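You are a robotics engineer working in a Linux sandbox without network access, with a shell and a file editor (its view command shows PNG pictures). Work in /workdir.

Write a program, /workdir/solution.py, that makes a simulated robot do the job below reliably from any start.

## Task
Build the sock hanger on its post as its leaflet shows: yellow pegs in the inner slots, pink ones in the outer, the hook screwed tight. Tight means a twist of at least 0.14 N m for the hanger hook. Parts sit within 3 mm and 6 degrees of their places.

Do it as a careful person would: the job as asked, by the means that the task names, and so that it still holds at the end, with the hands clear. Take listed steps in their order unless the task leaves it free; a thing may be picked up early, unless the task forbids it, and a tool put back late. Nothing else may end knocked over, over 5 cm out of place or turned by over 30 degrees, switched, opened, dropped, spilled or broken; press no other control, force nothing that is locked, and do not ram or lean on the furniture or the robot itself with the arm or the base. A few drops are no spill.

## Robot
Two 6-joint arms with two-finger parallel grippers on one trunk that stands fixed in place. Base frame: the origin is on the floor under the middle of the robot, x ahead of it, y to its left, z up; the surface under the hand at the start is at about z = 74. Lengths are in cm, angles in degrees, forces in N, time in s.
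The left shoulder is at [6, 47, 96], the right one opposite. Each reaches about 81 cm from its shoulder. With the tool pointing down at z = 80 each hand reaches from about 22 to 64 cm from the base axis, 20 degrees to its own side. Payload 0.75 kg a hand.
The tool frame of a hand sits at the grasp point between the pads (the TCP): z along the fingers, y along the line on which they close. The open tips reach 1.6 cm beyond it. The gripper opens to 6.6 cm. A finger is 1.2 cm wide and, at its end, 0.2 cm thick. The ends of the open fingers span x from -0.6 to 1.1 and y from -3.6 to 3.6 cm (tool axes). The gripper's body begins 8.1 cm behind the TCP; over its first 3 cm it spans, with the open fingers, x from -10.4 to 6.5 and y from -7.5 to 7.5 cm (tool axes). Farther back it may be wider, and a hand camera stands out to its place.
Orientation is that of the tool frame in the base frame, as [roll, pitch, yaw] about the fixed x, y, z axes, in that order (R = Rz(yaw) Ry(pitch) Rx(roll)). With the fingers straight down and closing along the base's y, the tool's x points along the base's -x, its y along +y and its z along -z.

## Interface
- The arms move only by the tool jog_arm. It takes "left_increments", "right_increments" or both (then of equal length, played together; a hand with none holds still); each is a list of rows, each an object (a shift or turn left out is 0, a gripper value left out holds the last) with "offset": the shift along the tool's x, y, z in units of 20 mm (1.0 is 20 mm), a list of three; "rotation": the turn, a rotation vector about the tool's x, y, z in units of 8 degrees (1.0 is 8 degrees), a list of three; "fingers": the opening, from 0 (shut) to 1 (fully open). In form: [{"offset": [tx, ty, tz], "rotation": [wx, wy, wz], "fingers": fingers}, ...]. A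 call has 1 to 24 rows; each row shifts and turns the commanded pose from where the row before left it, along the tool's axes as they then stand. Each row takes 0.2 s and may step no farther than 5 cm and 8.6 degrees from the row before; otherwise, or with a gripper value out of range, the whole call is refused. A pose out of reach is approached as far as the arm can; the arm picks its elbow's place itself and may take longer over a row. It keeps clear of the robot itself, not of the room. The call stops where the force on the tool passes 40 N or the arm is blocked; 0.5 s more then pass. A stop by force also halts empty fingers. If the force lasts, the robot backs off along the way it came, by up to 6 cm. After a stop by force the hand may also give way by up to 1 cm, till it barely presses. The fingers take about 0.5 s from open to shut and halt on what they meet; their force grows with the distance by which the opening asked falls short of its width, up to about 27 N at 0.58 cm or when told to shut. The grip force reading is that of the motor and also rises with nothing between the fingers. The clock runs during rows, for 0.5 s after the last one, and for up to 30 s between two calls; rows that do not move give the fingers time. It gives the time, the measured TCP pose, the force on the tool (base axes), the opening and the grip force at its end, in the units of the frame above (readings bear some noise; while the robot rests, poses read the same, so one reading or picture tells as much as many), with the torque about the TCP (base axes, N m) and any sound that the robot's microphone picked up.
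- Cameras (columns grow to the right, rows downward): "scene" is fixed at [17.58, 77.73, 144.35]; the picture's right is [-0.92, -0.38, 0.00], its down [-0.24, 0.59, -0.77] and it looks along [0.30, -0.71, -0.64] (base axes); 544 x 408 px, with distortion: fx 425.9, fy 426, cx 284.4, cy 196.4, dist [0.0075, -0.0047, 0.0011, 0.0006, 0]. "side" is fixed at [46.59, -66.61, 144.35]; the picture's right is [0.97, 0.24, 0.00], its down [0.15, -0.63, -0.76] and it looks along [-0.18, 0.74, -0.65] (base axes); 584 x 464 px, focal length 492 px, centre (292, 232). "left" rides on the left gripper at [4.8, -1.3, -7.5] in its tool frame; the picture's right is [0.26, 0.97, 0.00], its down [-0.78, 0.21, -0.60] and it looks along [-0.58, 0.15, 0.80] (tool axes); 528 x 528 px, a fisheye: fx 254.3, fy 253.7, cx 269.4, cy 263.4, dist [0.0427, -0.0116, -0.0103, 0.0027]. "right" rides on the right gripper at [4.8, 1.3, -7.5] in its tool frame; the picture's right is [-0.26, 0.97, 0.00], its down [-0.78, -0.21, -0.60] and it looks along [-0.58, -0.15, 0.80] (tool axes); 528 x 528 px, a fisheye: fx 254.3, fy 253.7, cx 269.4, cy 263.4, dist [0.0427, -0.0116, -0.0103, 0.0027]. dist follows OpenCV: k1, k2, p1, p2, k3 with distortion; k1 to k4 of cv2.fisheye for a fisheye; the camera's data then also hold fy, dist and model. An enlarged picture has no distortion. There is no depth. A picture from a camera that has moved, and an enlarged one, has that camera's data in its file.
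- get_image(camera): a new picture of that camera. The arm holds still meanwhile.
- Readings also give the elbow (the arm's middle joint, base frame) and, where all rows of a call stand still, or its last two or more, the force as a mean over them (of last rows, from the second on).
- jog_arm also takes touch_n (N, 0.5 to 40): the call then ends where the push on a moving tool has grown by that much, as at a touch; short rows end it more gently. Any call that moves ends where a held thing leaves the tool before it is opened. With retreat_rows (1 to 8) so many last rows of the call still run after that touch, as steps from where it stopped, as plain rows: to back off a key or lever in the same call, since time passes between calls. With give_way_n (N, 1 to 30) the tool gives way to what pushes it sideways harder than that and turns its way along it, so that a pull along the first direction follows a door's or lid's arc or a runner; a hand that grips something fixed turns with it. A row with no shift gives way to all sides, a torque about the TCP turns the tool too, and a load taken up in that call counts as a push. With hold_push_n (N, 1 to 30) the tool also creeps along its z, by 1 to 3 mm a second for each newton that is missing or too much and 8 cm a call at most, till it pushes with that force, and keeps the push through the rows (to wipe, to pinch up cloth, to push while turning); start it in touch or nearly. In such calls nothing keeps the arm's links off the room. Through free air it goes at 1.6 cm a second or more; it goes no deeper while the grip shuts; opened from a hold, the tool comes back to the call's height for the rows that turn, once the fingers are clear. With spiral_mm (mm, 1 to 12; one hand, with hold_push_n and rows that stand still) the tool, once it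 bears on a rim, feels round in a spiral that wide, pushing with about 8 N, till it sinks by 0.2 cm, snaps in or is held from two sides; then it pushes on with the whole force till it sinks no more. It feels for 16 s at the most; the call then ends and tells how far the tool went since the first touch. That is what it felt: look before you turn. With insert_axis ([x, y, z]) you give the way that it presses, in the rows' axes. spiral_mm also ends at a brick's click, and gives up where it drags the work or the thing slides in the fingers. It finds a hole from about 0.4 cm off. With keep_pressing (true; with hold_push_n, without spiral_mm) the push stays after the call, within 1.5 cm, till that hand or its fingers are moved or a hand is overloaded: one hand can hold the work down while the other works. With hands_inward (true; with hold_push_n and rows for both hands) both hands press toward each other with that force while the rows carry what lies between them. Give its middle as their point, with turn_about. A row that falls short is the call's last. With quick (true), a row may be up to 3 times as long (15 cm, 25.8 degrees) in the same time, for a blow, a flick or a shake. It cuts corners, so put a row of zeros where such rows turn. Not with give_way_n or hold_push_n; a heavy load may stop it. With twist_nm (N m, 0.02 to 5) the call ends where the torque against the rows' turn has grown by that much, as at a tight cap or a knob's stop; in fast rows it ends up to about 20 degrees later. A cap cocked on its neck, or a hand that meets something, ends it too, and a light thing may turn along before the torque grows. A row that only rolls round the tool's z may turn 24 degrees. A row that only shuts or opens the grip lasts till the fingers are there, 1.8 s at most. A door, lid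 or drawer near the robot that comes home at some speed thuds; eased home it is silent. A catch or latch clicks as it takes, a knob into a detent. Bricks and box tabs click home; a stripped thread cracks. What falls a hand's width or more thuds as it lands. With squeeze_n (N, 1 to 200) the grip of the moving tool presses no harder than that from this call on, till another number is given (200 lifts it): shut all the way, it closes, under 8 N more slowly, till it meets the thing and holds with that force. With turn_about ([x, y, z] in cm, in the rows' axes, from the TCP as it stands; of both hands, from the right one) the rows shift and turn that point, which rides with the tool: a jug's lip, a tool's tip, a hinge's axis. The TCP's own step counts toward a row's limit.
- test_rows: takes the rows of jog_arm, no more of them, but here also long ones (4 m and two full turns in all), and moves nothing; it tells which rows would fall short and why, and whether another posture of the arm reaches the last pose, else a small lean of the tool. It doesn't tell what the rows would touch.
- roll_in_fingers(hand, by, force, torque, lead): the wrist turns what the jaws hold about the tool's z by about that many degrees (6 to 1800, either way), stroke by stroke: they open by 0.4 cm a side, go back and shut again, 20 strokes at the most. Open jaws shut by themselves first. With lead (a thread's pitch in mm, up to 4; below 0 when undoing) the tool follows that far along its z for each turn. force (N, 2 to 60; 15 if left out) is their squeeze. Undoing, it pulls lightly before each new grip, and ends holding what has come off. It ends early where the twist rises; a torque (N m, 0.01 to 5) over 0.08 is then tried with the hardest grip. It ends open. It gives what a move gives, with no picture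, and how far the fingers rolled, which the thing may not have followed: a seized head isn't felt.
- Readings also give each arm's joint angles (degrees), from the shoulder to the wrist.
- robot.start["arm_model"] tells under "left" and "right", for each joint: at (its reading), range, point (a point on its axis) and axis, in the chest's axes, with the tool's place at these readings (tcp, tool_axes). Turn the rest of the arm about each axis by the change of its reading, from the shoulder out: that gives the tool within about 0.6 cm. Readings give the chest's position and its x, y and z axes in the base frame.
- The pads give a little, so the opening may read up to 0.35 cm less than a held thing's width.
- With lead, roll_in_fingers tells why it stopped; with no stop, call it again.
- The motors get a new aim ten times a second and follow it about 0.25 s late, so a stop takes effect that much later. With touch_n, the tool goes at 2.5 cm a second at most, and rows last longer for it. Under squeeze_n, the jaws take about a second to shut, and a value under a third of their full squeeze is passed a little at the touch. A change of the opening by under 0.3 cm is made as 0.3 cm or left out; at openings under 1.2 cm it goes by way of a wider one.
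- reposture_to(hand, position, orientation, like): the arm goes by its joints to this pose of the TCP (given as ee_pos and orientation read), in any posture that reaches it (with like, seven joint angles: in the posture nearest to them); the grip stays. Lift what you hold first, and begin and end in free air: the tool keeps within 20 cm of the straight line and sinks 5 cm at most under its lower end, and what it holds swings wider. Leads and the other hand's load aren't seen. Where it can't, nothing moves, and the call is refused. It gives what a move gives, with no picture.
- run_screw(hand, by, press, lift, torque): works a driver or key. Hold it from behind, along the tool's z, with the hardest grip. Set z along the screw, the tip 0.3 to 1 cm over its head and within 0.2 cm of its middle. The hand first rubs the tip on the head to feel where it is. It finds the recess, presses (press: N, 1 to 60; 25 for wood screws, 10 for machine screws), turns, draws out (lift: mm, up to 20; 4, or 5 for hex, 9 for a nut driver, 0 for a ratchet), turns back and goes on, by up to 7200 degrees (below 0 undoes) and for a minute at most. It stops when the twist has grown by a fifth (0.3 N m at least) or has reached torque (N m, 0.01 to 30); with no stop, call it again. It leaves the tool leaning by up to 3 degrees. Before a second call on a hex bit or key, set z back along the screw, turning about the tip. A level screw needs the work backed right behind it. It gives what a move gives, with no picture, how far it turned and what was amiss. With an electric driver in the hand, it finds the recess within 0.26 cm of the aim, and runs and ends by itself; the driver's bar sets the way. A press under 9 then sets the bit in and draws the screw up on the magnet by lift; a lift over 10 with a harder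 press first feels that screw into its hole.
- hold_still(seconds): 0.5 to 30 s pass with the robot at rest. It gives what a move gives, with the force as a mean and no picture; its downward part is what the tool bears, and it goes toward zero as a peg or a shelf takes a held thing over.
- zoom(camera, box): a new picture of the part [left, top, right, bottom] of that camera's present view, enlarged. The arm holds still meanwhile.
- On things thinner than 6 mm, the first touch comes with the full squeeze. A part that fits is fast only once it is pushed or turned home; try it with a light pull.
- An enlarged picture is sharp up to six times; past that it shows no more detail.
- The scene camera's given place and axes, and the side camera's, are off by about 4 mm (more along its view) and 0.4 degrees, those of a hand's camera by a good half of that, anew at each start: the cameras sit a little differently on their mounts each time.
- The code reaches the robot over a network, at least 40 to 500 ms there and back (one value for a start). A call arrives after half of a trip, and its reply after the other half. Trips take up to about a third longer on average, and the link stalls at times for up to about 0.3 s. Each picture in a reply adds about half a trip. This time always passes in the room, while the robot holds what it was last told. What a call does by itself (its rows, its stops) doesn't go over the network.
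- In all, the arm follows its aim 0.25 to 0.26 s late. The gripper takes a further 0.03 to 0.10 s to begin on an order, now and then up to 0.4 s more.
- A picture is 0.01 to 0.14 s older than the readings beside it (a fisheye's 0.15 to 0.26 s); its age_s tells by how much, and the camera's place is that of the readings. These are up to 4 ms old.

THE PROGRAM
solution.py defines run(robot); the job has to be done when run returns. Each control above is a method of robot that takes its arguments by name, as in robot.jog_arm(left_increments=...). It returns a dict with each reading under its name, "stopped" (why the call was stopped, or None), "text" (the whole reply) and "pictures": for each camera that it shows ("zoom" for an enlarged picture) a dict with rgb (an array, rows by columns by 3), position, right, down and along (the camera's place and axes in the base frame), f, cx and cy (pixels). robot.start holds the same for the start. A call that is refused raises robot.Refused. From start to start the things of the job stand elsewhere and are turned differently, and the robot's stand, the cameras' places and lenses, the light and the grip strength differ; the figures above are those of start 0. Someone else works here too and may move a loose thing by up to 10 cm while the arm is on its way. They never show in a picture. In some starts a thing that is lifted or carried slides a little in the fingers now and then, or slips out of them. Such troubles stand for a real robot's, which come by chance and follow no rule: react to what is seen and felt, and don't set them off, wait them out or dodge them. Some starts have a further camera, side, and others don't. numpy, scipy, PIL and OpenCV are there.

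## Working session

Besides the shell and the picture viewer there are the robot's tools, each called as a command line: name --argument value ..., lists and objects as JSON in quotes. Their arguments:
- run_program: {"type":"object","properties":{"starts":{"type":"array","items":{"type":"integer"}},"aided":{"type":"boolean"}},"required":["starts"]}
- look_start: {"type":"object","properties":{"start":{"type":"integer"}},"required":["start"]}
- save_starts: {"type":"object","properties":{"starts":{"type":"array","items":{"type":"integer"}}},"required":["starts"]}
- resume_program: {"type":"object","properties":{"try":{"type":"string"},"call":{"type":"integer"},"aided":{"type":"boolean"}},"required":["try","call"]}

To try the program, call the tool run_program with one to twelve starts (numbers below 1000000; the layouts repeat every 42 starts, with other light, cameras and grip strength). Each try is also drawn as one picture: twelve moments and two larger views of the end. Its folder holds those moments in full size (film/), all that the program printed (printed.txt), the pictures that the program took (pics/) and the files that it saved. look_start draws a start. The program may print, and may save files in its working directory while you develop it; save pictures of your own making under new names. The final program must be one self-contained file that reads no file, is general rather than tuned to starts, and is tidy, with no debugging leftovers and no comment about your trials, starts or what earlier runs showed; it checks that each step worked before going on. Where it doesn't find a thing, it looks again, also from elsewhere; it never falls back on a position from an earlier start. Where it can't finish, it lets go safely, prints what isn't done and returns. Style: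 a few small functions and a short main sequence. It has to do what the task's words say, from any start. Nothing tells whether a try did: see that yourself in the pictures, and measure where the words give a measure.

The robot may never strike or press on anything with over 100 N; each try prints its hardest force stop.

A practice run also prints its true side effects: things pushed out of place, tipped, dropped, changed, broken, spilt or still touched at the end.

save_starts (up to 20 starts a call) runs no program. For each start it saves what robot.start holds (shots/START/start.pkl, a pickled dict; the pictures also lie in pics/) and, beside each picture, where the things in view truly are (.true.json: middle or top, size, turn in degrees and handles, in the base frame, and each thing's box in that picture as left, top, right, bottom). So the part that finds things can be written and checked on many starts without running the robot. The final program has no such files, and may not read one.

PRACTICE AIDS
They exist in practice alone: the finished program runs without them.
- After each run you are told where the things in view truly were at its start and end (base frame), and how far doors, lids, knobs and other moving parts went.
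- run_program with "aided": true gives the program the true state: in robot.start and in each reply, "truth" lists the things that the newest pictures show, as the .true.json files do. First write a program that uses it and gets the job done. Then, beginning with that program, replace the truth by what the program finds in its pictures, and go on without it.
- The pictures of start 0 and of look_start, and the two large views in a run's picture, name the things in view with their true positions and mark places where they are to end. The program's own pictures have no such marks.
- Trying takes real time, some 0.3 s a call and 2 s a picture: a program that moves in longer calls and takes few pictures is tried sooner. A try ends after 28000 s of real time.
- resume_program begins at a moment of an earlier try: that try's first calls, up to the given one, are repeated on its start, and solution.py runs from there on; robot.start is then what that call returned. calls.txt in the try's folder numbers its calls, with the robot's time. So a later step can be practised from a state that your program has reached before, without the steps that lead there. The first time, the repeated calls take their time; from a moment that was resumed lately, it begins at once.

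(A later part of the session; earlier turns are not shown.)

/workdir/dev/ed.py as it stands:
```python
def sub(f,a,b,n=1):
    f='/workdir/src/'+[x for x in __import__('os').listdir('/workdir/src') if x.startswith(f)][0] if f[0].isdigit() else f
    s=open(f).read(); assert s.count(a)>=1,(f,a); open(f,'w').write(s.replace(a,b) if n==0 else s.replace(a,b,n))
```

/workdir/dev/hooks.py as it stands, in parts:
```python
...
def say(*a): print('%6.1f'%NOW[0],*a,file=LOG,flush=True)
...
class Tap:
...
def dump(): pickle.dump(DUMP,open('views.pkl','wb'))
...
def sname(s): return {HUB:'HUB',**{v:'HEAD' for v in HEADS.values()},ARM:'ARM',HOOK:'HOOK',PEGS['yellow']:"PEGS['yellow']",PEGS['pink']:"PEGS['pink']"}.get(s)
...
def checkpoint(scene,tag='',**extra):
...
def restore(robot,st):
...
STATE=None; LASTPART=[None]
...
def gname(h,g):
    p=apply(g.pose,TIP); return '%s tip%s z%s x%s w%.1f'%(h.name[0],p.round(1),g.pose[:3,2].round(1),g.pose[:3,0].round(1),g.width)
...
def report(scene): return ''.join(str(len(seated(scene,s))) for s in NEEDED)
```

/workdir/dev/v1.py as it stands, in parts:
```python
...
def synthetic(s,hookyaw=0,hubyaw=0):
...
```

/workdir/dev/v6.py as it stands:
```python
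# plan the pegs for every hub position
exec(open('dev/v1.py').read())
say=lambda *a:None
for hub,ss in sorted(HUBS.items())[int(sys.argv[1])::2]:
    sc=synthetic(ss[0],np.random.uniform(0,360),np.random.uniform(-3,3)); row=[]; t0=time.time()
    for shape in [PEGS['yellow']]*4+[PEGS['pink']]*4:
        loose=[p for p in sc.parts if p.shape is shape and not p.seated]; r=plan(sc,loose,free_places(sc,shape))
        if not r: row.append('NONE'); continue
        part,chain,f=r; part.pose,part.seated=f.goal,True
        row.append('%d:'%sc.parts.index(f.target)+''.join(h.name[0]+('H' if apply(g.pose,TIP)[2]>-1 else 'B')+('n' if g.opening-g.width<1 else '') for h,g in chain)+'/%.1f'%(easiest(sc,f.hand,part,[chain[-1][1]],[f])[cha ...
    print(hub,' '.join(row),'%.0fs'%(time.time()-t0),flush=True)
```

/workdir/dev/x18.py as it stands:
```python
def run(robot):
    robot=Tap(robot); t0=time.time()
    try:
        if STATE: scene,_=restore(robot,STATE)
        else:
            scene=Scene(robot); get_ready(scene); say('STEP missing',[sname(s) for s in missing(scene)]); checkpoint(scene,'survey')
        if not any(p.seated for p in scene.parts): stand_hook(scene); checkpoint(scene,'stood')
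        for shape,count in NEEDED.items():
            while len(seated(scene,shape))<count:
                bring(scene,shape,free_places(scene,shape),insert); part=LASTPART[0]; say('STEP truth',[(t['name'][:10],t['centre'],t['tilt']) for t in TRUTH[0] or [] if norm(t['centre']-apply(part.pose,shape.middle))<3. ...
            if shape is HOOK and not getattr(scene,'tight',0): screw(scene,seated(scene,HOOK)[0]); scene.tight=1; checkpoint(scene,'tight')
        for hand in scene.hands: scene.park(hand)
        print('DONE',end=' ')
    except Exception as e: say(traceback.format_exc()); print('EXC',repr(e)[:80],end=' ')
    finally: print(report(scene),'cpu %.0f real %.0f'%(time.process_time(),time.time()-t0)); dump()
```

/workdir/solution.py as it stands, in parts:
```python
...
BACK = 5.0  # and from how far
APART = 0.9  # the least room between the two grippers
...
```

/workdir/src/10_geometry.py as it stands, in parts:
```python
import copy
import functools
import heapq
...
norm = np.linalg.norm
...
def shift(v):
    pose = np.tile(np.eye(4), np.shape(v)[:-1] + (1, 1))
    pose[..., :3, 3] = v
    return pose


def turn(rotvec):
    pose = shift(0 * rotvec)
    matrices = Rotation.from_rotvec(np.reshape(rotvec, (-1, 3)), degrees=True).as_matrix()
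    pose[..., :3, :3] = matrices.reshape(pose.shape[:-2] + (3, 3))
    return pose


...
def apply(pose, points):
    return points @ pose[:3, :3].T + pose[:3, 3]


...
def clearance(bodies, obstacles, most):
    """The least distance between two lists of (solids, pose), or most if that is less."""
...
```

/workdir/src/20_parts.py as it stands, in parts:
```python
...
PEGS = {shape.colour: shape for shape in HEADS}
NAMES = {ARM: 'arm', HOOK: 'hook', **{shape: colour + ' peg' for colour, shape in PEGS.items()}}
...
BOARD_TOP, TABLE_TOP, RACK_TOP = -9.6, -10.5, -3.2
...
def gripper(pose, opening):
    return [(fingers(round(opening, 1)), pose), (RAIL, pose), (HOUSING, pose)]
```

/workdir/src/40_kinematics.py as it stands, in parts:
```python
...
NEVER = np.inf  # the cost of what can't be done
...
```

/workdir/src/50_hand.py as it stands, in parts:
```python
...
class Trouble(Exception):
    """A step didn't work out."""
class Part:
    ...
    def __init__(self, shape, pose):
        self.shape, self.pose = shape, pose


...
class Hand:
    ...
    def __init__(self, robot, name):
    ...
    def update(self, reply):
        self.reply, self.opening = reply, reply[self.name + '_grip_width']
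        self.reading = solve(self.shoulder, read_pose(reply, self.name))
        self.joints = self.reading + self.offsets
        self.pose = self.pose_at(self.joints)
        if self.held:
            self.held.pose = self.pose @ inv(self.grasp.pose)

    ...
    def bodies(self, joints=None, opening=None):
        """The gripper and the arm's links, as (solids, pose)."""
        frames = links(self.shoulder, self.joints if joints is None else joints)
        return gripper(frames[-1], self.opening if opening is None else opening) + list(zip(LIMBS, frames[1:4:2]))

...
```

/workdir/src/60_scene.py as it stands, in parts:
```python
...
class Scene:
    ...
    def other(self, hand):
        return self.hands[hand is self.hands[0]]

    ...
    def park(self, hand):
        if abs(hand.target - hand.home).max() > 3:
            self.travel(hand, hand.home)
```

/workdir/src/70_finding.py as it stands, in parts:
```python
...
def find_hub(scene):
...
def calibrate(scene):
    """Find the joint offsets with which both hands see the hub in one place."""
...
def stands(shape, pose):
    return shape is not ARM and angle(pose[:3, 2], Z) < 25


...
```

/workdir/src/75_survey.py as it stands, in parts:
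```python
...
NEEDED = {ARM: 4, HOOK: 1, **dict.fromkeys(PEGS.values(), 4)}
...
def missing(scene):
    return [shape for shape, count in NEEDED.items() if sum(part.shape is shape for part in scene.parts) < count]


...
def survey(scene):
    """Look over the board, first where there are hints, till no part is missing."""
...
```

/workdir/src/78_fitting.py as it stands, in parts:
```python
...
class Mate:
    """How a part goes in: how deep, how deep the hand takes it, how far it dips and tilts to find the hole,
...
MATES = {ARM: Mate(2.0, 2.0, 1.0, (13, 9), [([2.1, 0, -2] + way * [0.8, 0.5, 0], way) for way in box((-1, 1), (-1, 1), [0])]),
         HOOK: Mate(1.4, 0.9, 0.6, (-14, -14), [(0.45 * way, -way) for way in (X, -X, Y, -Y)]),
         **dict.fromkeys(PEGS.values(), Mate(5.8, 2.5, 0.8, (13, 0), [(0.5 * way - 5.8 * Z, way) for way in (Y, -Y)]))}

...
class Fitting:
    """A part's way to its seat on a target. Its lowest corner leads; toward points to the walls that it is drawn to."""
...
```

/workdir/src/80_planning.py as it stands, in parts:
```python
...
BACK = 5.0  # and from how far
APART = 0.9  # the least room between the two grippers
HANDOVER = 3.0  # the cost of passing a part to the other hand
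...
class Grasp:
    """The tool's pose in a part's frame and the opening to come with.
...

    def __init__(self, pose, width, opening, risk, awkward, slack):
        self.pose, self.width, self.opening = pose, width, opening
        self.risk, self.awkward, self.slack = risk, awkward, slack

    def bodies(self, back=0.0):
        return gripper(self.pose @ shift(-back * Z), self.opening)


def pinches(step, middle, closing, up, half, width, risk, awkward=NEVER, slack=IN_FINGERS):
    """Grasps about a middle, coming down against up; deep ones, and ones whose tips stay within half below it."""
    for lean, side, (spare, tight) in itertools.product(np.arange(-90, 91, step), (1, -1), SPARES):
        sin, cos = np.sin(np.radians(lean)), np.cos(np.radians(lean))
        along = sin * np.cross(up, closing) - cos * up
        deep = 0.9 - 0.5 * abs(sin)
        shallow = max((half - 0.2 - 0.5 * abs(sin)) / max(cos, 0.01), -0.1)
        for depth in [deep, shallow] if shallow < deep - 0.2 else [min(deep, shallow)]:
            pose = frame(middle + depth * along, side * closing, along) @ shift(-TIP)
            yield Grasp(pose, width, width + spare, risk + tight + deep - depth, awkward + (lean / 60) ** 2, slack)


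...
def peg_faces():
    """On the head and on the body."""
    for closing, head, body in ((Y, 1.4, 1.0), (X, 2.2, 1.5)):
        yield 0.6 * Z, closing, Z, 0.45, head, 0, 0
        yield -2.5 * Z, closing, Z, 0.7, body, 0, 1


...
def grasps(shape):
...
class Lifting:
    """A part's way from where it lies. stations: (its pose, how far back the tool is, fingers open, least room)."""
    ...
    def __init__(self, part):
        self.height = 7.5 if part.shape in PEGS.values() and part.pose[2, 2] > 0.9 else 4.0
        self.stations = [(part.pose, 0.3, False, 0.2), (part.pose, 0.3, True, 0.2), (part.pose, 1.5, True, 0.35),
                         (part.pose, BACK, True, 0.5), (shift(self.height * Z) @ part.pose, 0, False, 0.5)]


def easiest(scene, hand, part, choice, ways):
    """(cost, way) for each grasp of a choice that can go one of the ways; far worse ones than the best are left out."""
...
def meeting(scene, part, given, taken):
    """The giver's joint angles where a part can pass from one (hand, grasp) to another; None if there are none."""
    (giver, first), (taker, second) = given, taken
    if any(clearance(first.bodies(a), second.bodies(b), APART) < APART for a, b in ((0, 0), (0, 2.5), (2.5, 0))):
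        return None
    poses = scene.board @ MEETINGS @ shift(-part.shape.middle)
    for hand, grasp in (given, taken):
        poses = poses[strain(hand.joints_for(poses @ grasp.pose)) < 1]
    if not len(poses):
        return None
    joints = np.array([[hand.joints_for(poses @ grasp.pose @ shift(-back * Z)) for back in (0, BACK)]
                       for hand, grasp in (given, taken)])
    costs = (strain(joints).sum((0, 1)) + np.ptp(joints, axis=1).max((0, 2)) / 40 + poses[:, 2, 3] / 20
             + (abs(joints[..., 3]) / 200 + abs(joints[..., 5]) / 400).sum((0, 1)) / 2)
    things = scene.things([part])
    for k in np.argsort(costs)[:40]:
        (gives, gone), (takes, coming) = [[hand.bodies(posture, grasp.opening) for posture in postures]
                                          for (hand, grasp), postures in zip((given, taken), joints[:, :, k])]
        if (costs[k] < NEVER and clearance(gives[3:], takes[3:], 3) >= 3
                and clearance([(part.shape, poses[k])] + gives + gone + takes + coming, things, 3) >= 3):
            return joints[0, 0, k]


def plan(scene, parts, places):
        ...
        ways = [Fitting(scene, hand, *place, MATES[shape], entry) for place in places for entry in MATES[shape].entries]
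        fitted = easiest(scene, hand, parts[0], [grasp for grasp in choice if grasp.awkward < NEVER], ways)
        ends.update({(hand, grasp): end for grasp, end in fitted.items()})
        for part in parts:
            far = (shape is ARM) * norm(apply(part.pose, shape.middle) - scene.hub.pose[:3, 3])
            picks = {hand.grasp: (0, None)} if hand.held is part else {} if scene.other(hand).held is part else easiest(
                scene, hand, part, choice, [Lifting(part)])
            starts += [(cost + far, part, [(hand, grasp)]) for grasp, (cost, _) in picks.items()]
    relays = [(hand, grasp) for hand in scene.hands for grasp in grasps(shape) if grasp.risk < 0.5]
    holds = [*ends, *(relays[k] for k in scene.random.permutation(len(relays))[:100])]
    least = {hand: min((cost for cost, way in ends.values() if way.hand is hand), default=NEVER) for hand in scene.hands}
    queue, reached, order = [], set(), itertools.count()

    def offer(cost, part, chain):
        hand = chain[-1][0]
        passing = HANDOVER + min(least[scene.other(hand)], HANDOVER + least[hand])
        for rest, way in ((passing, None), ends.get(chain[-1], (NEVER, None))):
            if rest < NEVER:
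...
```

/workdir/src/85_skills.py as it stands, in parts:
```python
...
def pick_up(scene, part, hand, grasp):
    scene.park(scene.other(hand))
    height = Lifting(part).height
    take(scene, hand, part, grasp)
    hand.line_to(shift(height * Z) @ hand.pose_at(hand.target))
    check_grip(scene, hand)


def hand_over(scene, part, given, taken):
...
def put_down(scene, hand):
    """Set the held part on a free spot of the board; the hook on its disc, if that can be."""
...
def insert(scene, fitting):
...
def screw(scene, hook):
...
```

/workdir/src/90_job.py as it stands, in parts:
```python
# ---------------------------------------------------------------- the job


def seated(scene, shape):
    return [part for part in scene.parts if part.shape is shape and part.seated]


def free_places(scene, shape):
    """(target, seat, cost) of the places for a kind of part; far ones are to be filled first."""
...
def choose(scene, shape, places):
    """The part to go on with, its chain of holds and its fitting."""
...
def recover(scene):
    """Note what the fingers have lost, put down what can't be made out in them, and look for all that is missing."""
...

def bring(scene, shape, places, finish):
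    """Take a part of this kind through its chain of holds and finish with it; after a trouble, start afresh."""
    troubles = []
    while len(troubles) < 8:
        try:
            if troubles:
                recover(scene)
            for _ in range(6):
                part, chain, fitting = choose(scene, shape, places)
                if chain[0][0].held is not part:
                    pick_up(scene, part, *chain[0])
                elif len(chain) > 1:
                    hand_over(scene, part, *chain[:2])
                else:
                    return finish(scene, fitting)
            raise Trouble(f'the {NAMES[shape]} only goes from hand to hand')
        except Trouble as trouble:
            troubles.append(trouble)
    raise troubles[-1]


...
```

```bash
cd /workdir && python - <<'E'
exec(open('/workdir/dev/ed.py').read())
sub('80','''        yield -2.5 * Z, closing, Z, 0.7, body, 0, 1
''','''        yield -2.0 * Z, closing, Z, 0.7, body, 0, 1
        yield -4.0 * Z, closing, Z, 0.7, body, 0.3
''')
sub('78','Mate(5.8, 2.5, 0.8,','Mate(5.8, 2.4, 0.8,')
sub('80','''                         (part.pose, BACK, True, 0.5), (shift(self.height * Z) @ part.pose, 0, False, 0.5)]''','''                         (part.pose, BACK, True, 0.5)]
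        self.stations += [(shift(height * Z) @ part.pose, 0, False, 0.35) for height in (2, self.height)]''')
sub('80','''    def bodies(self, back=0.0):
        return gripper(self.pose @ shift(-back * Z), self.opening)
''','''    def bodies(self, back=0.0):
        return gripper(self.pose @ shift(-back * Z), self.opening)

    def keeps_off(self, other):
        """Whether this grasp can be made and undone while the other holds."""
        holding = gripper(other.pose, other.width)
        return clearance(gripper(self.pose, self.width) + self.bodies() + self.bodies(2.5), holding, APART) >= APART
''')
sub('80','''    if any(clearance(first.bodies(a), second.bodies(b), APART) < APART for a, b in ((0, 0), (0, 2.5), (2.5, 0))):''','''    if not (first.keeps_off(second) and second.keeps_off(first)):''')
E
(python dev/v6.py 0 > /tmp/o0 2>&1 & python dev/v6.py 1 > /tmp/o1 2>&1; wait); sort /tmp/o0 /tmp/o1
```

```text
(40.2, -4.0) 0:rH/0.0 3:rH/0.0 2:rH/0.0 1:rHlB/2.9 0:rH/0.0 3:rH/0.0 2:rH/0.1 1:rH/0.8 73s
(40.2, 6.0) 0:rH/0.1 3:rH/0.0 2:rH/0.2 1:rHlB/1.8 0:rH/0.1 3:rH/0.0 2:rH/0.4 1:rHlB/2.7 80s
(45.2, -4.0) 0:rH/0.1 3:rH/0.0 2:rH/0.1 NONE 0:rH/0.1 3:rH/0.0 2:rH/0.1 NONE 77s
(45.2, -9.0) 0:rH/0.0 3:rH/0.0 2:rH/0.0 NONE 0:rH/0.0 2:rH/0.0 3:rH/0.0 1:rH/0.9 64s
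(45.2, 1.0) 0:rH/0.1 3:rH/0.0 2:rH/0.2 1:rHlB/2.9 0:rH/0.1 3:rH/0.0 2:rH/0.2 1:rHlB/2.3 59s
(45.2, 11.0) 0:rH/0.6 3:rH/0.1 2:rH/0.7 1:rHlB/2.2 0:rH/0.6 3:rH/0.1 2:rH/0.9 1:rHlB/2.0 70s
(45.2, 6.0) 0:rH/0.2 3:rH/0.1 2:rH/0.4 1:rBlH/0.2 0:rH/0.2 3:rH/0.0 2:rH/0.4 1:rHlB/2.3 69s
(50.2, -4.0) 0:rH/0.1 3:rH/0.0 2:rH/0.1 NONE 0:rH/0.1 3:rH/0.0 2:rH/0.1 1:rHlB/2.6 59s
(50.2, -9.0) 0:rH/0.1 3:rH/0.0 2:rH/0.1 NONE 0:rH/0.1 3:rH/0.0 2:rH/0.1 1:rHlB/3.1 57s
(50.2, 1.0) 0:rH/0.2 3:rH/0.1 2:rH/0.2 1:rHlB/3.0 0:rH/0.3 3:rH/0.0 2:rH/0.3 1:rHlB/2.6 51s
(50.2, 11.0) 0:rH/1.5 3:rH/0.2 2:rH/1.4 1:rHlB/2.1 0:rH/1.2 3:rH/0.1 2:rH/1.3 1:rHlB/2.0 54s
(50.2, 6.0) 0:rH/0.7 3:rH/0.1 2:rH/0.7 1:rHlB/2.3 0:rH/0.6 3:rH/0.0 2:rH/0.7 1:rHlB/2.1 54s
(55.2, -4.0) 0:rH/0.3 3:rH/0.1 2:rH/0.2 1:rHlB/2.9 0:rH/0.3 3:rH/0.0 2:rH/0.3 1:rHlB/2.6 41s
(55.2, 1.0) 0:rH/0.6 3:rH/0.1 2:rH/0.5 1:rHlB/2.3 0:rH/0.5 3:rH/0.0 2:rH/0.7 1:rHlB/2.3 46s
```

```bash
cd /workdir && python - <<'E'
exec(open('/workdir/dev/ed.py').read())
sub('80','for height in (2, self.height)]','for height in np.arange(self.height, 1, -2)]')
E
cat > dev/v7.py <<'E'
exec(open('dev/v1.py').read())
s,k,col=int(sys.argv[1]),int(sys.argv[2]),sys.argv[3]; sc=synthetic(s,45); shape=PEGS[col]; parts=[p for p in sc.parts if p.shape is shape]; places=free_places(sc,shape)[2*k:2*k+2]; L,R=sc.hands
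G=grasps(shape); ways=[Fitting(sc,L,*pl,MATES[shape],e) for pl in places for e in MATES[shape].entries]
ends=easiest(sc,L,parts[0],[g for g in G if g.awkward<NEVER],ways); picks={}
for p in parts: picks.update(easiest(sc,R,p,G,[Lifting(p)]))
print(len(G),len(ends),len(picks))
for g,(c,w) in ends.items():
    if g.opening-g.width>1:
        ok=[q for q in picks if q.keeps_off(g) and g.keeps_off(q)]; anyok=[q for q in G if q.risk<0.5 and q.keeps_off(g) and g.keeps_off(q)]
        say(gname(L,g),'%.1f'%c,'pairs',len(ok),'meet',sum(meeting(sc,parts[0],(R,q),(L,g)) is not None for q in ok[:12]),'relays',len(anyok),'meet',sum(meeting(sc,parts[0],(R,q),(L,g)) is not None for q in anyok[::4]))
E
python dev/v7.py 4 1 yellow | head -20; python dev/v7.py 4 1 pink | head -20
```

```text
1176 61 126
l tip[0. 0. 0.5] z[0. 0.4 -0.9] x[0. -0.9 -0.4] w2.2 4.2 pairs 0 meet 0 relays 49 meet 13
l tip[0. 0.3 -0.1] z[0. 0.4 -0.9] x[0. -0.9 -0.4] w2.2 4.2 pairs 0 meet 0 relays 34 meet 9
l tip[0. 0. 0.6] z[0. 0.5 -0.9] x[0. -0.9 -0.5] w2.2 4.3 pairs 0 meet 0 relays 50 meet 13
l tip[0. 0.3 0.] z[0. 0.5 -0.9] x[0. -0.9 -0.5] w2.2 4.3 pairs 0 meet 0 relays 34 meet 9
l tip[0. -0. 0.5] z[0. -0.4 -0.9] x[0. 0.9 -0.4] w2.2 4.3 pairs 0 meet 0 relays 49 meet 13
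l tip[0. -0.3 -0.1] z[0. -0.4 -0.9] x[0. 0.9 -0.4] w2.2 4.3 pairs 0 meet 0 relays 34 meet 9
l tip[0. 0. 0.6] z[0. -0.5 -0.9] x[0. 0.9 -0.5] w2.2 4.4 pairs 0 meet 0 relays 50 meet 13
l tip[0. -0.3 0.] z[0. -0.5 -0.9] x[0. 0.9 -0.5] w2.2 4.4 pairs 0 meet 0 relays 34 meet 9
l tip[0. -0.1 0.7] z[0. 0.7 -0.7] x[0. -0.7 -0.7] w2.2 4.7 pairs 0 meet 0 relays 56 meet 14
l tip[0. 0.4 0.2] z[0. 0.7 -0.7] x[0. -0.7 -0.7] w2.2 4.7 pairs 0 meet 0 relays 37 meet 8
l tip[0. 0.1 0.7] z[0. -0.7 -0.7] x[0. 0.7 -0.7] w2.2 4.8 pairs 0 meet 0 relays 56 meet 14
l tip[0. -0.4 0.2] z[0. -0.7 -0.7] x[0. 0.7 -0.7] w2.2 4.8 pairs 0 meet 0 relays 37 meet 10
l tip[0. -0. 0.7] z[0. 0.6 -0.8] x[0. -0.8 -0.6] w2.2 4.9 pairs 0 meet 0 relays 55 meet 14
l tip[0. 0.4 0.1] z[0. 0.6 -0.8] x[0. -0.8 -0.6] w2.2 4.9 pairs 0 meet 0 relays 36 meet 9
l tip[0. 0. 0.7] z[0. -0.6 -0.8] x[0. 0.8 -0.6] w2.2 4.9 pairs 0 meet 0 relays 55 meet 14
l tip[0. -0.4 0.1] z[0. -0.6 -0.8] x[0. 0.8 -0.6] w2.2 5.0 pairs 0 meet 0 relays 36 meet 9
l tip[0. 0.1 -2.3] z[0. 0.4 -0.9] x[0. -0.9 -0.4] w1.5 5.1 pairs 0 meet 0 relays 1 meet 1
l tip[0. 0.3 -2.7] z[0. 0.4 -0.9] x[0. -0.9 -0.4] w1.5 5.6 pairs 0 meet 0 relays 0 meet 0
l tip[0. -0.1 -2.3] z[0. -0.4 -0.9] x[0. 0.9 -0.4] w1.5 5.3 pairs 0 meet 0 relays 1 meet 1
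1176 75 130
l tip[0. 0. 0.5] z[0. 0.4 -0.9] x[0. -0.9 -0.4] w2.2 4.2 pairs 0 meet 0 relays 49 meet 13
l tip[0. 0.3 -0.1] z[0. 0.4 -0.9] x[0. -0.9 -0.4] w2.2 4.2 pairs 0 meet 0 relays 34 meet 9
l tip[0. 0. 0.6] z[0. 0.5 -0.9] x[0. -0.9 -0.5] w2.2 4.3 pairs 0 meet 0 relays 50 meet 13
l tip[0. 0.3 0.] z[0. 0.5 -0.9] x[0. -0.9 -0.5] w2.2 4.3 pairs 0 meet 0 relays 34 meet 9
l tip[0. -0. 0.5] z[0. -0.4 -0.9] x[0. 0.9 -0.4] w2.2 4.3 pairs 0 meet 0 relays 49 meet 13
l tip[0. -0.3 -0.1] z[0. -0.4 -0.9] x[0. 0.9 -0.4] w2.2 4.3 pairs 0 meet 0 relays 34 meet 9
l tip[0. 0. 0.6] z[0. -0.5 -0.9] x[0. 0.9 -0.5] w2.2 4.4 pairs 0 meet 0 relays 50 meet 13
l tip[0. -0.3 0.] z[0. -0.5 -0.9] x[0. 0.9 -0.5] w2.2 4.4 pairs 0 meet 0 relays 34 meet 9
l tip[0. -0.1 0.7] z[0. 0.7 -0.7] x[0. -0.7 -0.7] w2.2 4.7 pairs 0 meet 0 relays 56 meet 14
l tip[0. 0.4 0.2] z[0. 0.7 -0.7] x[0. -0.7 -0.7] w2.2 4.7 pairs 0 meet 0 relays 37 meet 8
l tip[0. 0.1 0.7] z[0. -0.7 -0.7] x[0. 0.7 -0.7] w2.2 4.7 pairs 0 meet 0 relays 56 meet 14
l tip[0. -0.4 0.2] z[0. -0.7 -0.7] x[0. 0.7 -0.7] w2.2 4.7 pairs 0 meet 0 relays 37 meet 10
l tip[0. -0. 0.7] z[0. 0.6 -0.8] x[0. -0.8 -0.6] w2.2 5.0 pairs 0 meet 0 relays 55 meet 14
l tip[0. 0.4 0.1] z[0. 0.6 -0.8] x[0. -0.8 -0.6] w2.2 5.0 pairs 0 meet 0 relays 36 meet 9
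l tip[0. 0. 0.7] z[0. -0.6 -0.8] x[0. 0.8 -0.6] w2.2 5.0 pairs 0 meet 0 relays 55 meet 14
l tip[0. -0.4 0.1] z[0. -0.6 -0.8] x[0. 0.8 -0.6] w2.2 5.1 pairs 0 meet 0 relays 36 meet 9
l tip[0. 0.1 -2.3] z[0. 0.4 -0.9] x[0. -0.9 -0.4] w1.5 5.1 pairs 0 meet 0 relays 1 meet 1
l tip[0. 0.3 -2.7] z[0. 0.4 -0.9] x[0. -0.9 -0.4] w1.5 5.2 pairs 0 meet 0 relays 0 meet 0
l tip[0. -0.1 -2.3] z[0. -0.4 -0.9] x[0. 0.9 -0.4] w1.5 5.3 pairs 0 meet 0 relays 1 meet 1Traceback (most recent call last):
  File "/workdir/dev/v7.py", line 10, in <module>
    say(gname(L,g),'%.1f'%c,'pairs',len(ok),'meet',sum(meeting(sc,parts[0],(R,q),(L,g)) is not None for q in ok[:12]),'relays',len(anyok),'meet',sum(meeting(sc,parts[0],(R,q),(L,g)) is not None for q in anyok[::4]))
    ~~~^^^^^^^^^^^^^^^^^^^^^^^^^^^^^^^^^^^^^^^^^^^^^^^^^^^^^^^^^^^^^^^^^^^^^^^^^^^^^^^^^^^^^^^^^^^^^^^^^^^^^^^^^^^^^^^^^^^^^^^^^^^^^^^^^^^^^^^^^^^^^^^^^^^^^^^^^^^^^^^^^^^^^^^^^^^^^^^^^^^^^^^^^^^^^^^^^^^^^^^^^^^^^^^^
  File "<string>", line 4, in say
BrokenPipeError: [Errno 32] Broken pipe
Exception ignored on flushing sys.stdout:
BrokenPipeError: [Errno 32] Broken pipe
Traceback (most recent call last):
  File "/workdir/dev/v7.py", line 10, in <module>
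    say(gname(L,g),'%.1f'%c,'pairs',len(ok),'meet',sum(meeting(sc,parts[0],(R,q),(L,g)) is not None for q in ok[:12]),'relays',len(anyok),'meet',sum(meeting(sc,parts[0],(R,q),(L,g)) is not None for q in anyok[::4]))
    ~~~^^^^^^^^^^^^^^^^^^^^^^^^^^^^^^^^^^^^^^^^^^^^^^^^^^^^^^^^^^^^^^^^^^^^^^^^^^^^^^^^^^^^^^^^^^^^^^^^^^^^^^^^^^^^^^^^^^^^^^^^^^^^^^^^^^^^^^^^^^^^^^^^^^^^^^^^^^^^^^^^^^^^^^^^^^^^^^^^^^^^^^^^^^^^^^^^^^^^^^^^^^^^^^^^
  File "<string>", line 4, in say
BrokenPipeError: [Errno 32] Broken pipe
Exception ignored on flushing sys.stdout:
BrokenPipeError: [Errno 32] Broken pipe
```

```bash
cd /workdir && python - <<'E'
exec(open('/workdir/dev/ed.py').read())
sub('80','''            yield Grasp(pose, width, width + spare, risk + tight + deep - depth, awkward + (lean / 60) ** 2, slack)''',
'''            yield Grasp(pose, lean, width, width + spare, risk + tight + deep - depth, awkward + (lean / 60) ** 2, slack)''')
sub('80','''    def __init__(self, pose, width, opening, risk, awkward, slack):
        self.pose, self.width, self.opening = pose, width, opening''','''    def __init__(self, pose, lean, width, opening, risk, awkward, slack):
        self.pose, self.lean, self.width, self.opening = pose, lean, width, opening''')
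sub('80','for grasp in grasps(shape) if grasp.risk < 0.5]','for grasp in grasps(shape) if grasp.risk < 0.5 and grasp.lean % 45 == 0]')
sub('80','len(relays))[:100]','len(relays))[:200]')
sub('80','yield -4.0 * Z, closing, Z, 0.7, body, 0.3','yield -4.2 * Z, closing, Z, 0.7, body, 0.2')
E
(python dev/v6.py 0 > /tmp/o0 2>&1 & python dev/v6.py 1 > /tmp/o1 2>&1; wait); sort /tmp/o0 /tmp/o1;  python dev/v7.py 4 1 yellow 2>&1 | grep -v 'w2.2' | head -20
```

```text
(40.2, -4.0) 0:rH/0.0 2:rH/0.0 3:rH/0.0 1:rH/6.4 0:rH/0.0 3:rH/0.0 2:rH/0.1 1:rH/0.7 68s
(40.2, 6.0) 0:rH/0.1 3:rH/0.0 2:rH/0.3 1:rHlB/2.3 0:rH/0.1 3:rH/0.0 2:rH/0.4 1:rHlB/2.2 69s
(45.2, -4.0) 0:rH/0.1 3:rH/0.0 2:rH/0.1 1:rHlBrBlH/0.2 0:rH/0.1 3:rH/0.0 2:rH/0.1 1:rHlBrBlH/0.2 83s
(45.2, -9.0) 0:rH/0.0 2:rH/0.0 3:rH/0.0 1:rHlBrBlH/0.5 0:rH/0.0 3:rH/0.0 2:rH/0.0 1:rH/0.9 72s
(45.2, 1.0) 0:rH/0.1 3:rH/0.0 2:rH/0.2 1:rHlBrBlH/0.1 0:rH/0.1 3:rH/0.0 2:rH/0.2 1:rHlB/2.3 74s
(45.2, 11.0) 0:rH/0.5 3:rH/0.1 2:rH/0.9 1:rHlB/2.0 0:rH/0.6 3:rH/0.1 2:lH/1.0 1:rHlB/1.9 73s
(45.2, 6.0) 0:rH/0.2 3:rH/0.1 2:rH/0.4 1:rHlB/2.4 0:rH/0.3 3:rH/0.0 2:rH/0.6 1:rHlB/2.0 64s
(50.2, -4.0) 0:rH/0.1 3:rH/0.0 2:rH/0.1 1:rHlBrBlH/0.3 0:rH/0.2 3:rH/0.0 2:rH/0.1 1:rHlB/3.2 73s
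(50.2, -9.0) 0:rH/0.1 2:rH/0.1 3:rH/0.0 1:rHlBrBlH/0.9 0:rH/0.1 3:rH/0.0 2:rH/0.1 1:rHlB/3.3 63s
(50.2, 1.0) 0:rH/0.2 3:rH/0.1 2:rH/0.2 1:rHlBrBlH/0.2 0:rH/0.3 3:rH/0.0 2:rH/0.3 1:rHlB/2.7 70s
(50.2, 11.0) 3:rH/0.2 2:rH/1.0 0:rHlBrH/1.5 1:rHlB/2.0 3:rH/0.1 2:rH/1.2 0:rHlBrH/1.6 1:rHlB/1.9 56s
(50.2, 6.0) 0:rH/0.6 3:rH/0.1 2:rH/0.5 1:rHlB/2.5 0:rH/0.5 3:rH/0.0 2:rH/0.8 1:rHlB/2.2 56s
(55.2, -4.0) 0:rH/0.3 3:rH/0.1 2:rH/0.4 1:rHlB/3.3 0:rH/0.4 3:rH/0.0 2:rH/0.2 1:rHlB/2.9 45s
(55.2, 1.0) 0:rH/0.5 3:rH/0.1 2:rH/0.5 1:rHlB/2.6 0:rH/0.6 3:rH/0.0 2:rH/0.5 1:rHlB/2.0 45s
1176 61 126
l tip[0. 0.1 -2.3] z[0. 0.4 -0.9] x[0. -0.9 -0.4] w1.5 5.1 pairs 0 meet 0 relays 4 meet 1
l tip[0. 0.3 -2.7] z[0. 0.4 -0.9] x[0. -0.9 -0.4] w1.5 5.6 pairs 0 meet 0 relays 0 meet 0
l tip[0. -0.1 -2.3] z[0. -0.4 -0.9] x[0. 0.9 -0.4] w1.5 5.3 pairs 0 meet 0 relays 4 meet 1
l tip[0. -0.3 -2.7] z[0. -0.4 -0.9] x[0. 0.9 -0.4] w1.5 5.7 pairs 0 meet 0 relays 0 meet 0
l tip[0. 0.1 -2.2] z[0. 0.5 -0.9] x[0. -0.9 -0.5] w1.5 5.4 pairs 0 meet 0 relays 6 meet 2
l tip[0. 0.3 -2.6] z[0. 0.5 -0.9] x[0. -0.9 -0.5] w1.5 5.4 pairs 0 meet 0 relays 0 meet 0
l tip[0. 0.2 -2.2] z[0. 0.6 -0.8] x[0. -0.8 -0.6] w1.5 5.5 pairs 0 meet 0 relays 6 meet 2
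l tip[0. 0.4 -2.5] z[0. 0.6 -0.8] x[0. -0.8 -0.6] w1.5 5.5 pairs 0 meet 0 relays 0 meet 0
l tip[0. -0.1 -2.2] z[0. -0.5 -0.9] x[0. 0.9 -0.5] w1.5 5.5 pairs 0 meet 0 relays 6 meet 2
l tip[0. -0.3 -2.6] z[0. -0.5 -0.9] x[0. 0.9 -0.5] w1.5 5.5 pairs 0 meet 0 relays 0 meet 0
l tip[0. -0.2 -2.2] z[0. -0.6 -0.8] x[0. 0.8 -0.6] w1.5 5.5 pairs 0 meet 0 relays 6 meet 2
l tip[0. -0.4 -2.5] z[0. -0.6 -0.8] x[0. 0.8 -0.6] w1.5 5.5 pairs 0 meet 0 relays 0 meet 0
l tip[0. 0.1 -2.4] z[0. 0.3 -1.] x[0. -1. -0.3] w1.5 6.2 pairs 0 meet 0 relays 3 meet 1
l tip[0. 0.4 -2.4] z[0. 0.7 -0.7] x[0. -0.7 -0.7] w1.5 6.0 pairs 0 meet 0 relays 0 meet 0
l tip[0. 0.1 -2.1] z[0. 0.7 -0.7] x[0. -0.7 -0.7] w1.5 6.0 pairs 0 meet 0 relays 2 meet 1
l tip[0. -0.4 -2.4] z[0. -0.7 -0.7] x[0. 0.7 -0.7] w1.5 6.0 pairs 0 meet 0 relays 0 meet 0
l tip[0. -0.1 -2.1] z[0. -0.7 -0.7] x[0. 0.7 -0.7] w1.5 6.0 pairs 0 meet 0 relays 2 meet 1
l tip[0. -0.1 -2.4] z[0. -0.3 -1.] x[0. 1. -0.3] w1.5 6.4 pairs 0 meet 0 relays 3 meet 1
```

```bash
cd /workdir && python - <<'E'
exec(open('/workdir/dev/ed.py').read())
sub('80','yield -2.0 * Z, closing','yield -2.35 * Z, closing')
sub('80','yield -4.2 * Z, closing','yield -4.3 * Z, closing')
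sub('80','APART = 0.9','APART = 0.7')
s=open('src/90_job.py').read()
a=s.index('def bring')
s=s[:a]+'''def persist(scene, step, *args):
    """Do a step; after a trouble, take stock and begin it afresh."""
    for attempt in range(TRIES):
        try:
            if attempt:
                recover(scene)
            return step(scene, *args)
        except Trouble:
            if attempt == TRIES - 1:
                raise


def bring(scene, shape, places):
    """Take a part of this kind through its chain of holds. Gives the fitting that it is then ready for."""
    for _ in range(7):
        part, chain, fitting = choose(scene, shape, places)
        if chain[0][0].held is not part:
            pick_up(scene, part, *chain[0])
        elif len(chain) > 1:
            hand_over(scene, part, *chain[:2])
        else:
            return fitting
    raise Trouble(f'the {NAMES[shape]} only goes from hand to hand')


def stand_hook(scene):
    """A hook that lies would roll away when the board is jogged."""
    if any(part.shape is HOOK and not stands(HOOK, part.pose) for part in scene.parts):
        spot = turn(45 * Z) @ shift([-11, -24, BOARD_TOP])
        put_down(scene, bring(scene, HOOK, [(scene.hub, spot @ turn(yaw * Z), 0) for yaw in range(0, 360, 20)]).hand)
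        survey(scene)


def install(scene, shape):
    """Put one more part of a kind in its place; the hook is also screwed tight."""
    if len(seated(scene, shape)) < NEEDED[shape]:
        insert(scene, bring(scene, shape, free_places(scene, shape)))
    if shape is HOOK:
        screw(scene, *seated(scene, HOOK))


def get_ready(scene):
    for hand in scene.hands[::-1]:
        scene.park(hand)
    find_hub(scene)
    calibrate(scene)
    scene.hints = list(apply(scene.board, np.array([[0, 25, BOARD_TOP], [-2, -27, BOARD_TOP]])))
    survey(scene)


def withdraw(scene):
    """Put down what is still held and take the hands clear."""
    for hand in scene.hands:
        with contextlib.suppress(Trouble):
            if hand.held:
                put_down(scene, hand)
        with contextlib.suppress(Trouble):
            scene.park(hand)


def run(robot):
    scene = Scene(robot)
    to_do = [shape for shape, count in NEEDED.items() for _ in range(count)]
    try:
        get_ready(scene)
        persist(scene, stand_hook)
        while to_do:
            persist(scene, install, to_do[0])
            to_do.pop(0)
    except (Trouble, robot.Refused) as trouble:
        print(f'Stopped because {trouble}. Not done:', ', '.join(NAMES[shape] for shape in to_do))
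    withdraw(scene)
'''
s=s.replace('''# ---------------------------------------------------------------- the job

''','''# ---------------------------------------------------------------- the job

TRIES = 8

''')
open('src/90_job.py','w').write(s)
sub('10','import copy\n','import contextlib\nimport copy\n')
open('dev/x18.py','w').write('''_run=run; SC=[None]
_install=install
def install(scene,shape):
    _install(scene,shape); part=LASTPART[0]
    if part: say('STEP truth',[(t['name'][:10],t['centre'],t['tilt']) for t in TRUTH[0] or [] if norm(t['centre']-apply(part.pose,shape.middle))<3.5])
    checkpoint(scene,NAMES[shape])
_ready=get_ready
def get_ready(scene):
    SC[0]=scene; _ready(scene); say('STEP missing',[sname(s) for s in missing(scene)]); checkpoint(scene,'survey')
_stand=stand_hook
def stand_hook(scene): _stand(scene); checkpoint(scene,'stood')
def run(robot):
    robot=Tap(robot); t0=time.time()
    try:
        if STATE:
            scene,_=restore(robot,STATE); SC[0]=scene
            if not any(p.seated for p in scene.parts): persist(scene,stand_hook)
            for shape,count in NEEDED.items():
                for _ in range(count-len(seated(scene,shape))): persist(scene,install,shape)
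            withdraw(scene)
        else: _run(robot)
    except Exception as e: say(traceback.format_exc()); print('EXC',repr(e)[:80],end=' ')
    finally: print(report(SC[0]),'cpu %.0f real %.0f'%(time.process_time(),time.time()-t0)); dump()
''')
E
(python dev/v6.py 0 > /tmp/o0 2>&1 & python dev/v6.py 1 > /tmp/o1 2>&1; wait); sort /tmp/o0 /tmp/o1
```

```text
(40.2, -4.0) 0:rH/0.0 2:rH/0.0 3:rH/0.0 1:rHlB/2.7 0:rH/0.0 3:rH/0.0 2:rH/0.1 1:rH/0.9 83s
(40.2, 6.0) 0:rH/0.1 3:rH/0.0 2:rH/0.2 1:rHlB/2.0 0:rH/0.1 3:rH/0.0 2:rH/0.4 1:rHlB/2.7 85s
(45.2, -4.0) 0:rH/0.1 2:rH/0.1 3:rH/0.0 1:rHlB/2.0 0:rH/0.1 3:rH/0.0 2:rH/0.1 1:rHlB/3.1 73s
(45.2, -9.0) 0:rH/0.0 2:rH/0.0 3:rH/0.0 1:rHlB/1.7 0:rH/0.0 3:rH/0.0 2:rH/0.0 1:rH/0.9 71s
(45.2, 1.0) 0:rH/0.1 3:rH/0.0 2:rH/0.2 1:rHlB/2.8 0:rH/0.1 3:rH/0.0 2:rH/0.2 1:rHlB/2.4 73s
(45.2, 11.0) 0:rH/0.6 3:rH/0.1 2:rH/0.7 1:rHlB/2.5 0:rH/0.6 3:rH/0.1 2:rH/0.8 1:rHlB/2.2 72s
(45.2, 6.0) 0:rH/0.2 3:rH/0.1 2:rH/0.4 1:rHlB/3.0 0:rH/0.2 3:rH/0.0 2:rH/0.4 1:rHlB/2.3 70s
(50.2, -4.0) 0:rH/0.1 3:rH/0.0 2:rH/0.1 1:rHlB/1.7 0:rH/0.2 3:rH/0.0 2:rH/0.1 1:rHlB/3.0 56s
(50.2, -9.0) 0:rH/0.1 2:rH/0.1 3:rH/0.0 1:rHlB/2.9 0:rH/0.1 3:rH/0.0 2:rH/0.1 1:rHlB/2.8 60s
(50.2, 1.0) 0:rH/0.2 3:rH/0.1 2:rH/0.2 1:rHlB/3.3 0:rH/0.3 3:rH/0.0 2:rH/0.3 1:rHlB/2.8 58s
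(50.2, 11.0) 3:rH/0.2 2:rH/1.0 0:rHlBrH/1.5 1:rHlB/2.2 3:rH/0.1 2:rH/1.1 0:rHlBrH/1.5 1:rHlB/2.1 50s
(50.2, 6.0) 0:rH/0.7 3:rH/0.1 2:rH/0.6 1:rHlB/2.5 0:rH/0.5 3:rH/0.0 2:rH/0.6 1:rHlB/2.3 52s
(55.2, -4.0) 0:rH/0.3 3:rH/0.1 2:rH/0.2 1:rHlB/3.1 0:rH/0.4 3:rH/0.0 2:rH/0.2 1:rHlB/3.0 45s
(55.2, 1.0) 0:rH/0.5 3:rH/0.1 2:rH/0.6 1:rHlB/2.7 0:rH/0.7 3:rH/0.0 2:rH/0.5 1:rHlB/2.4 47s
```

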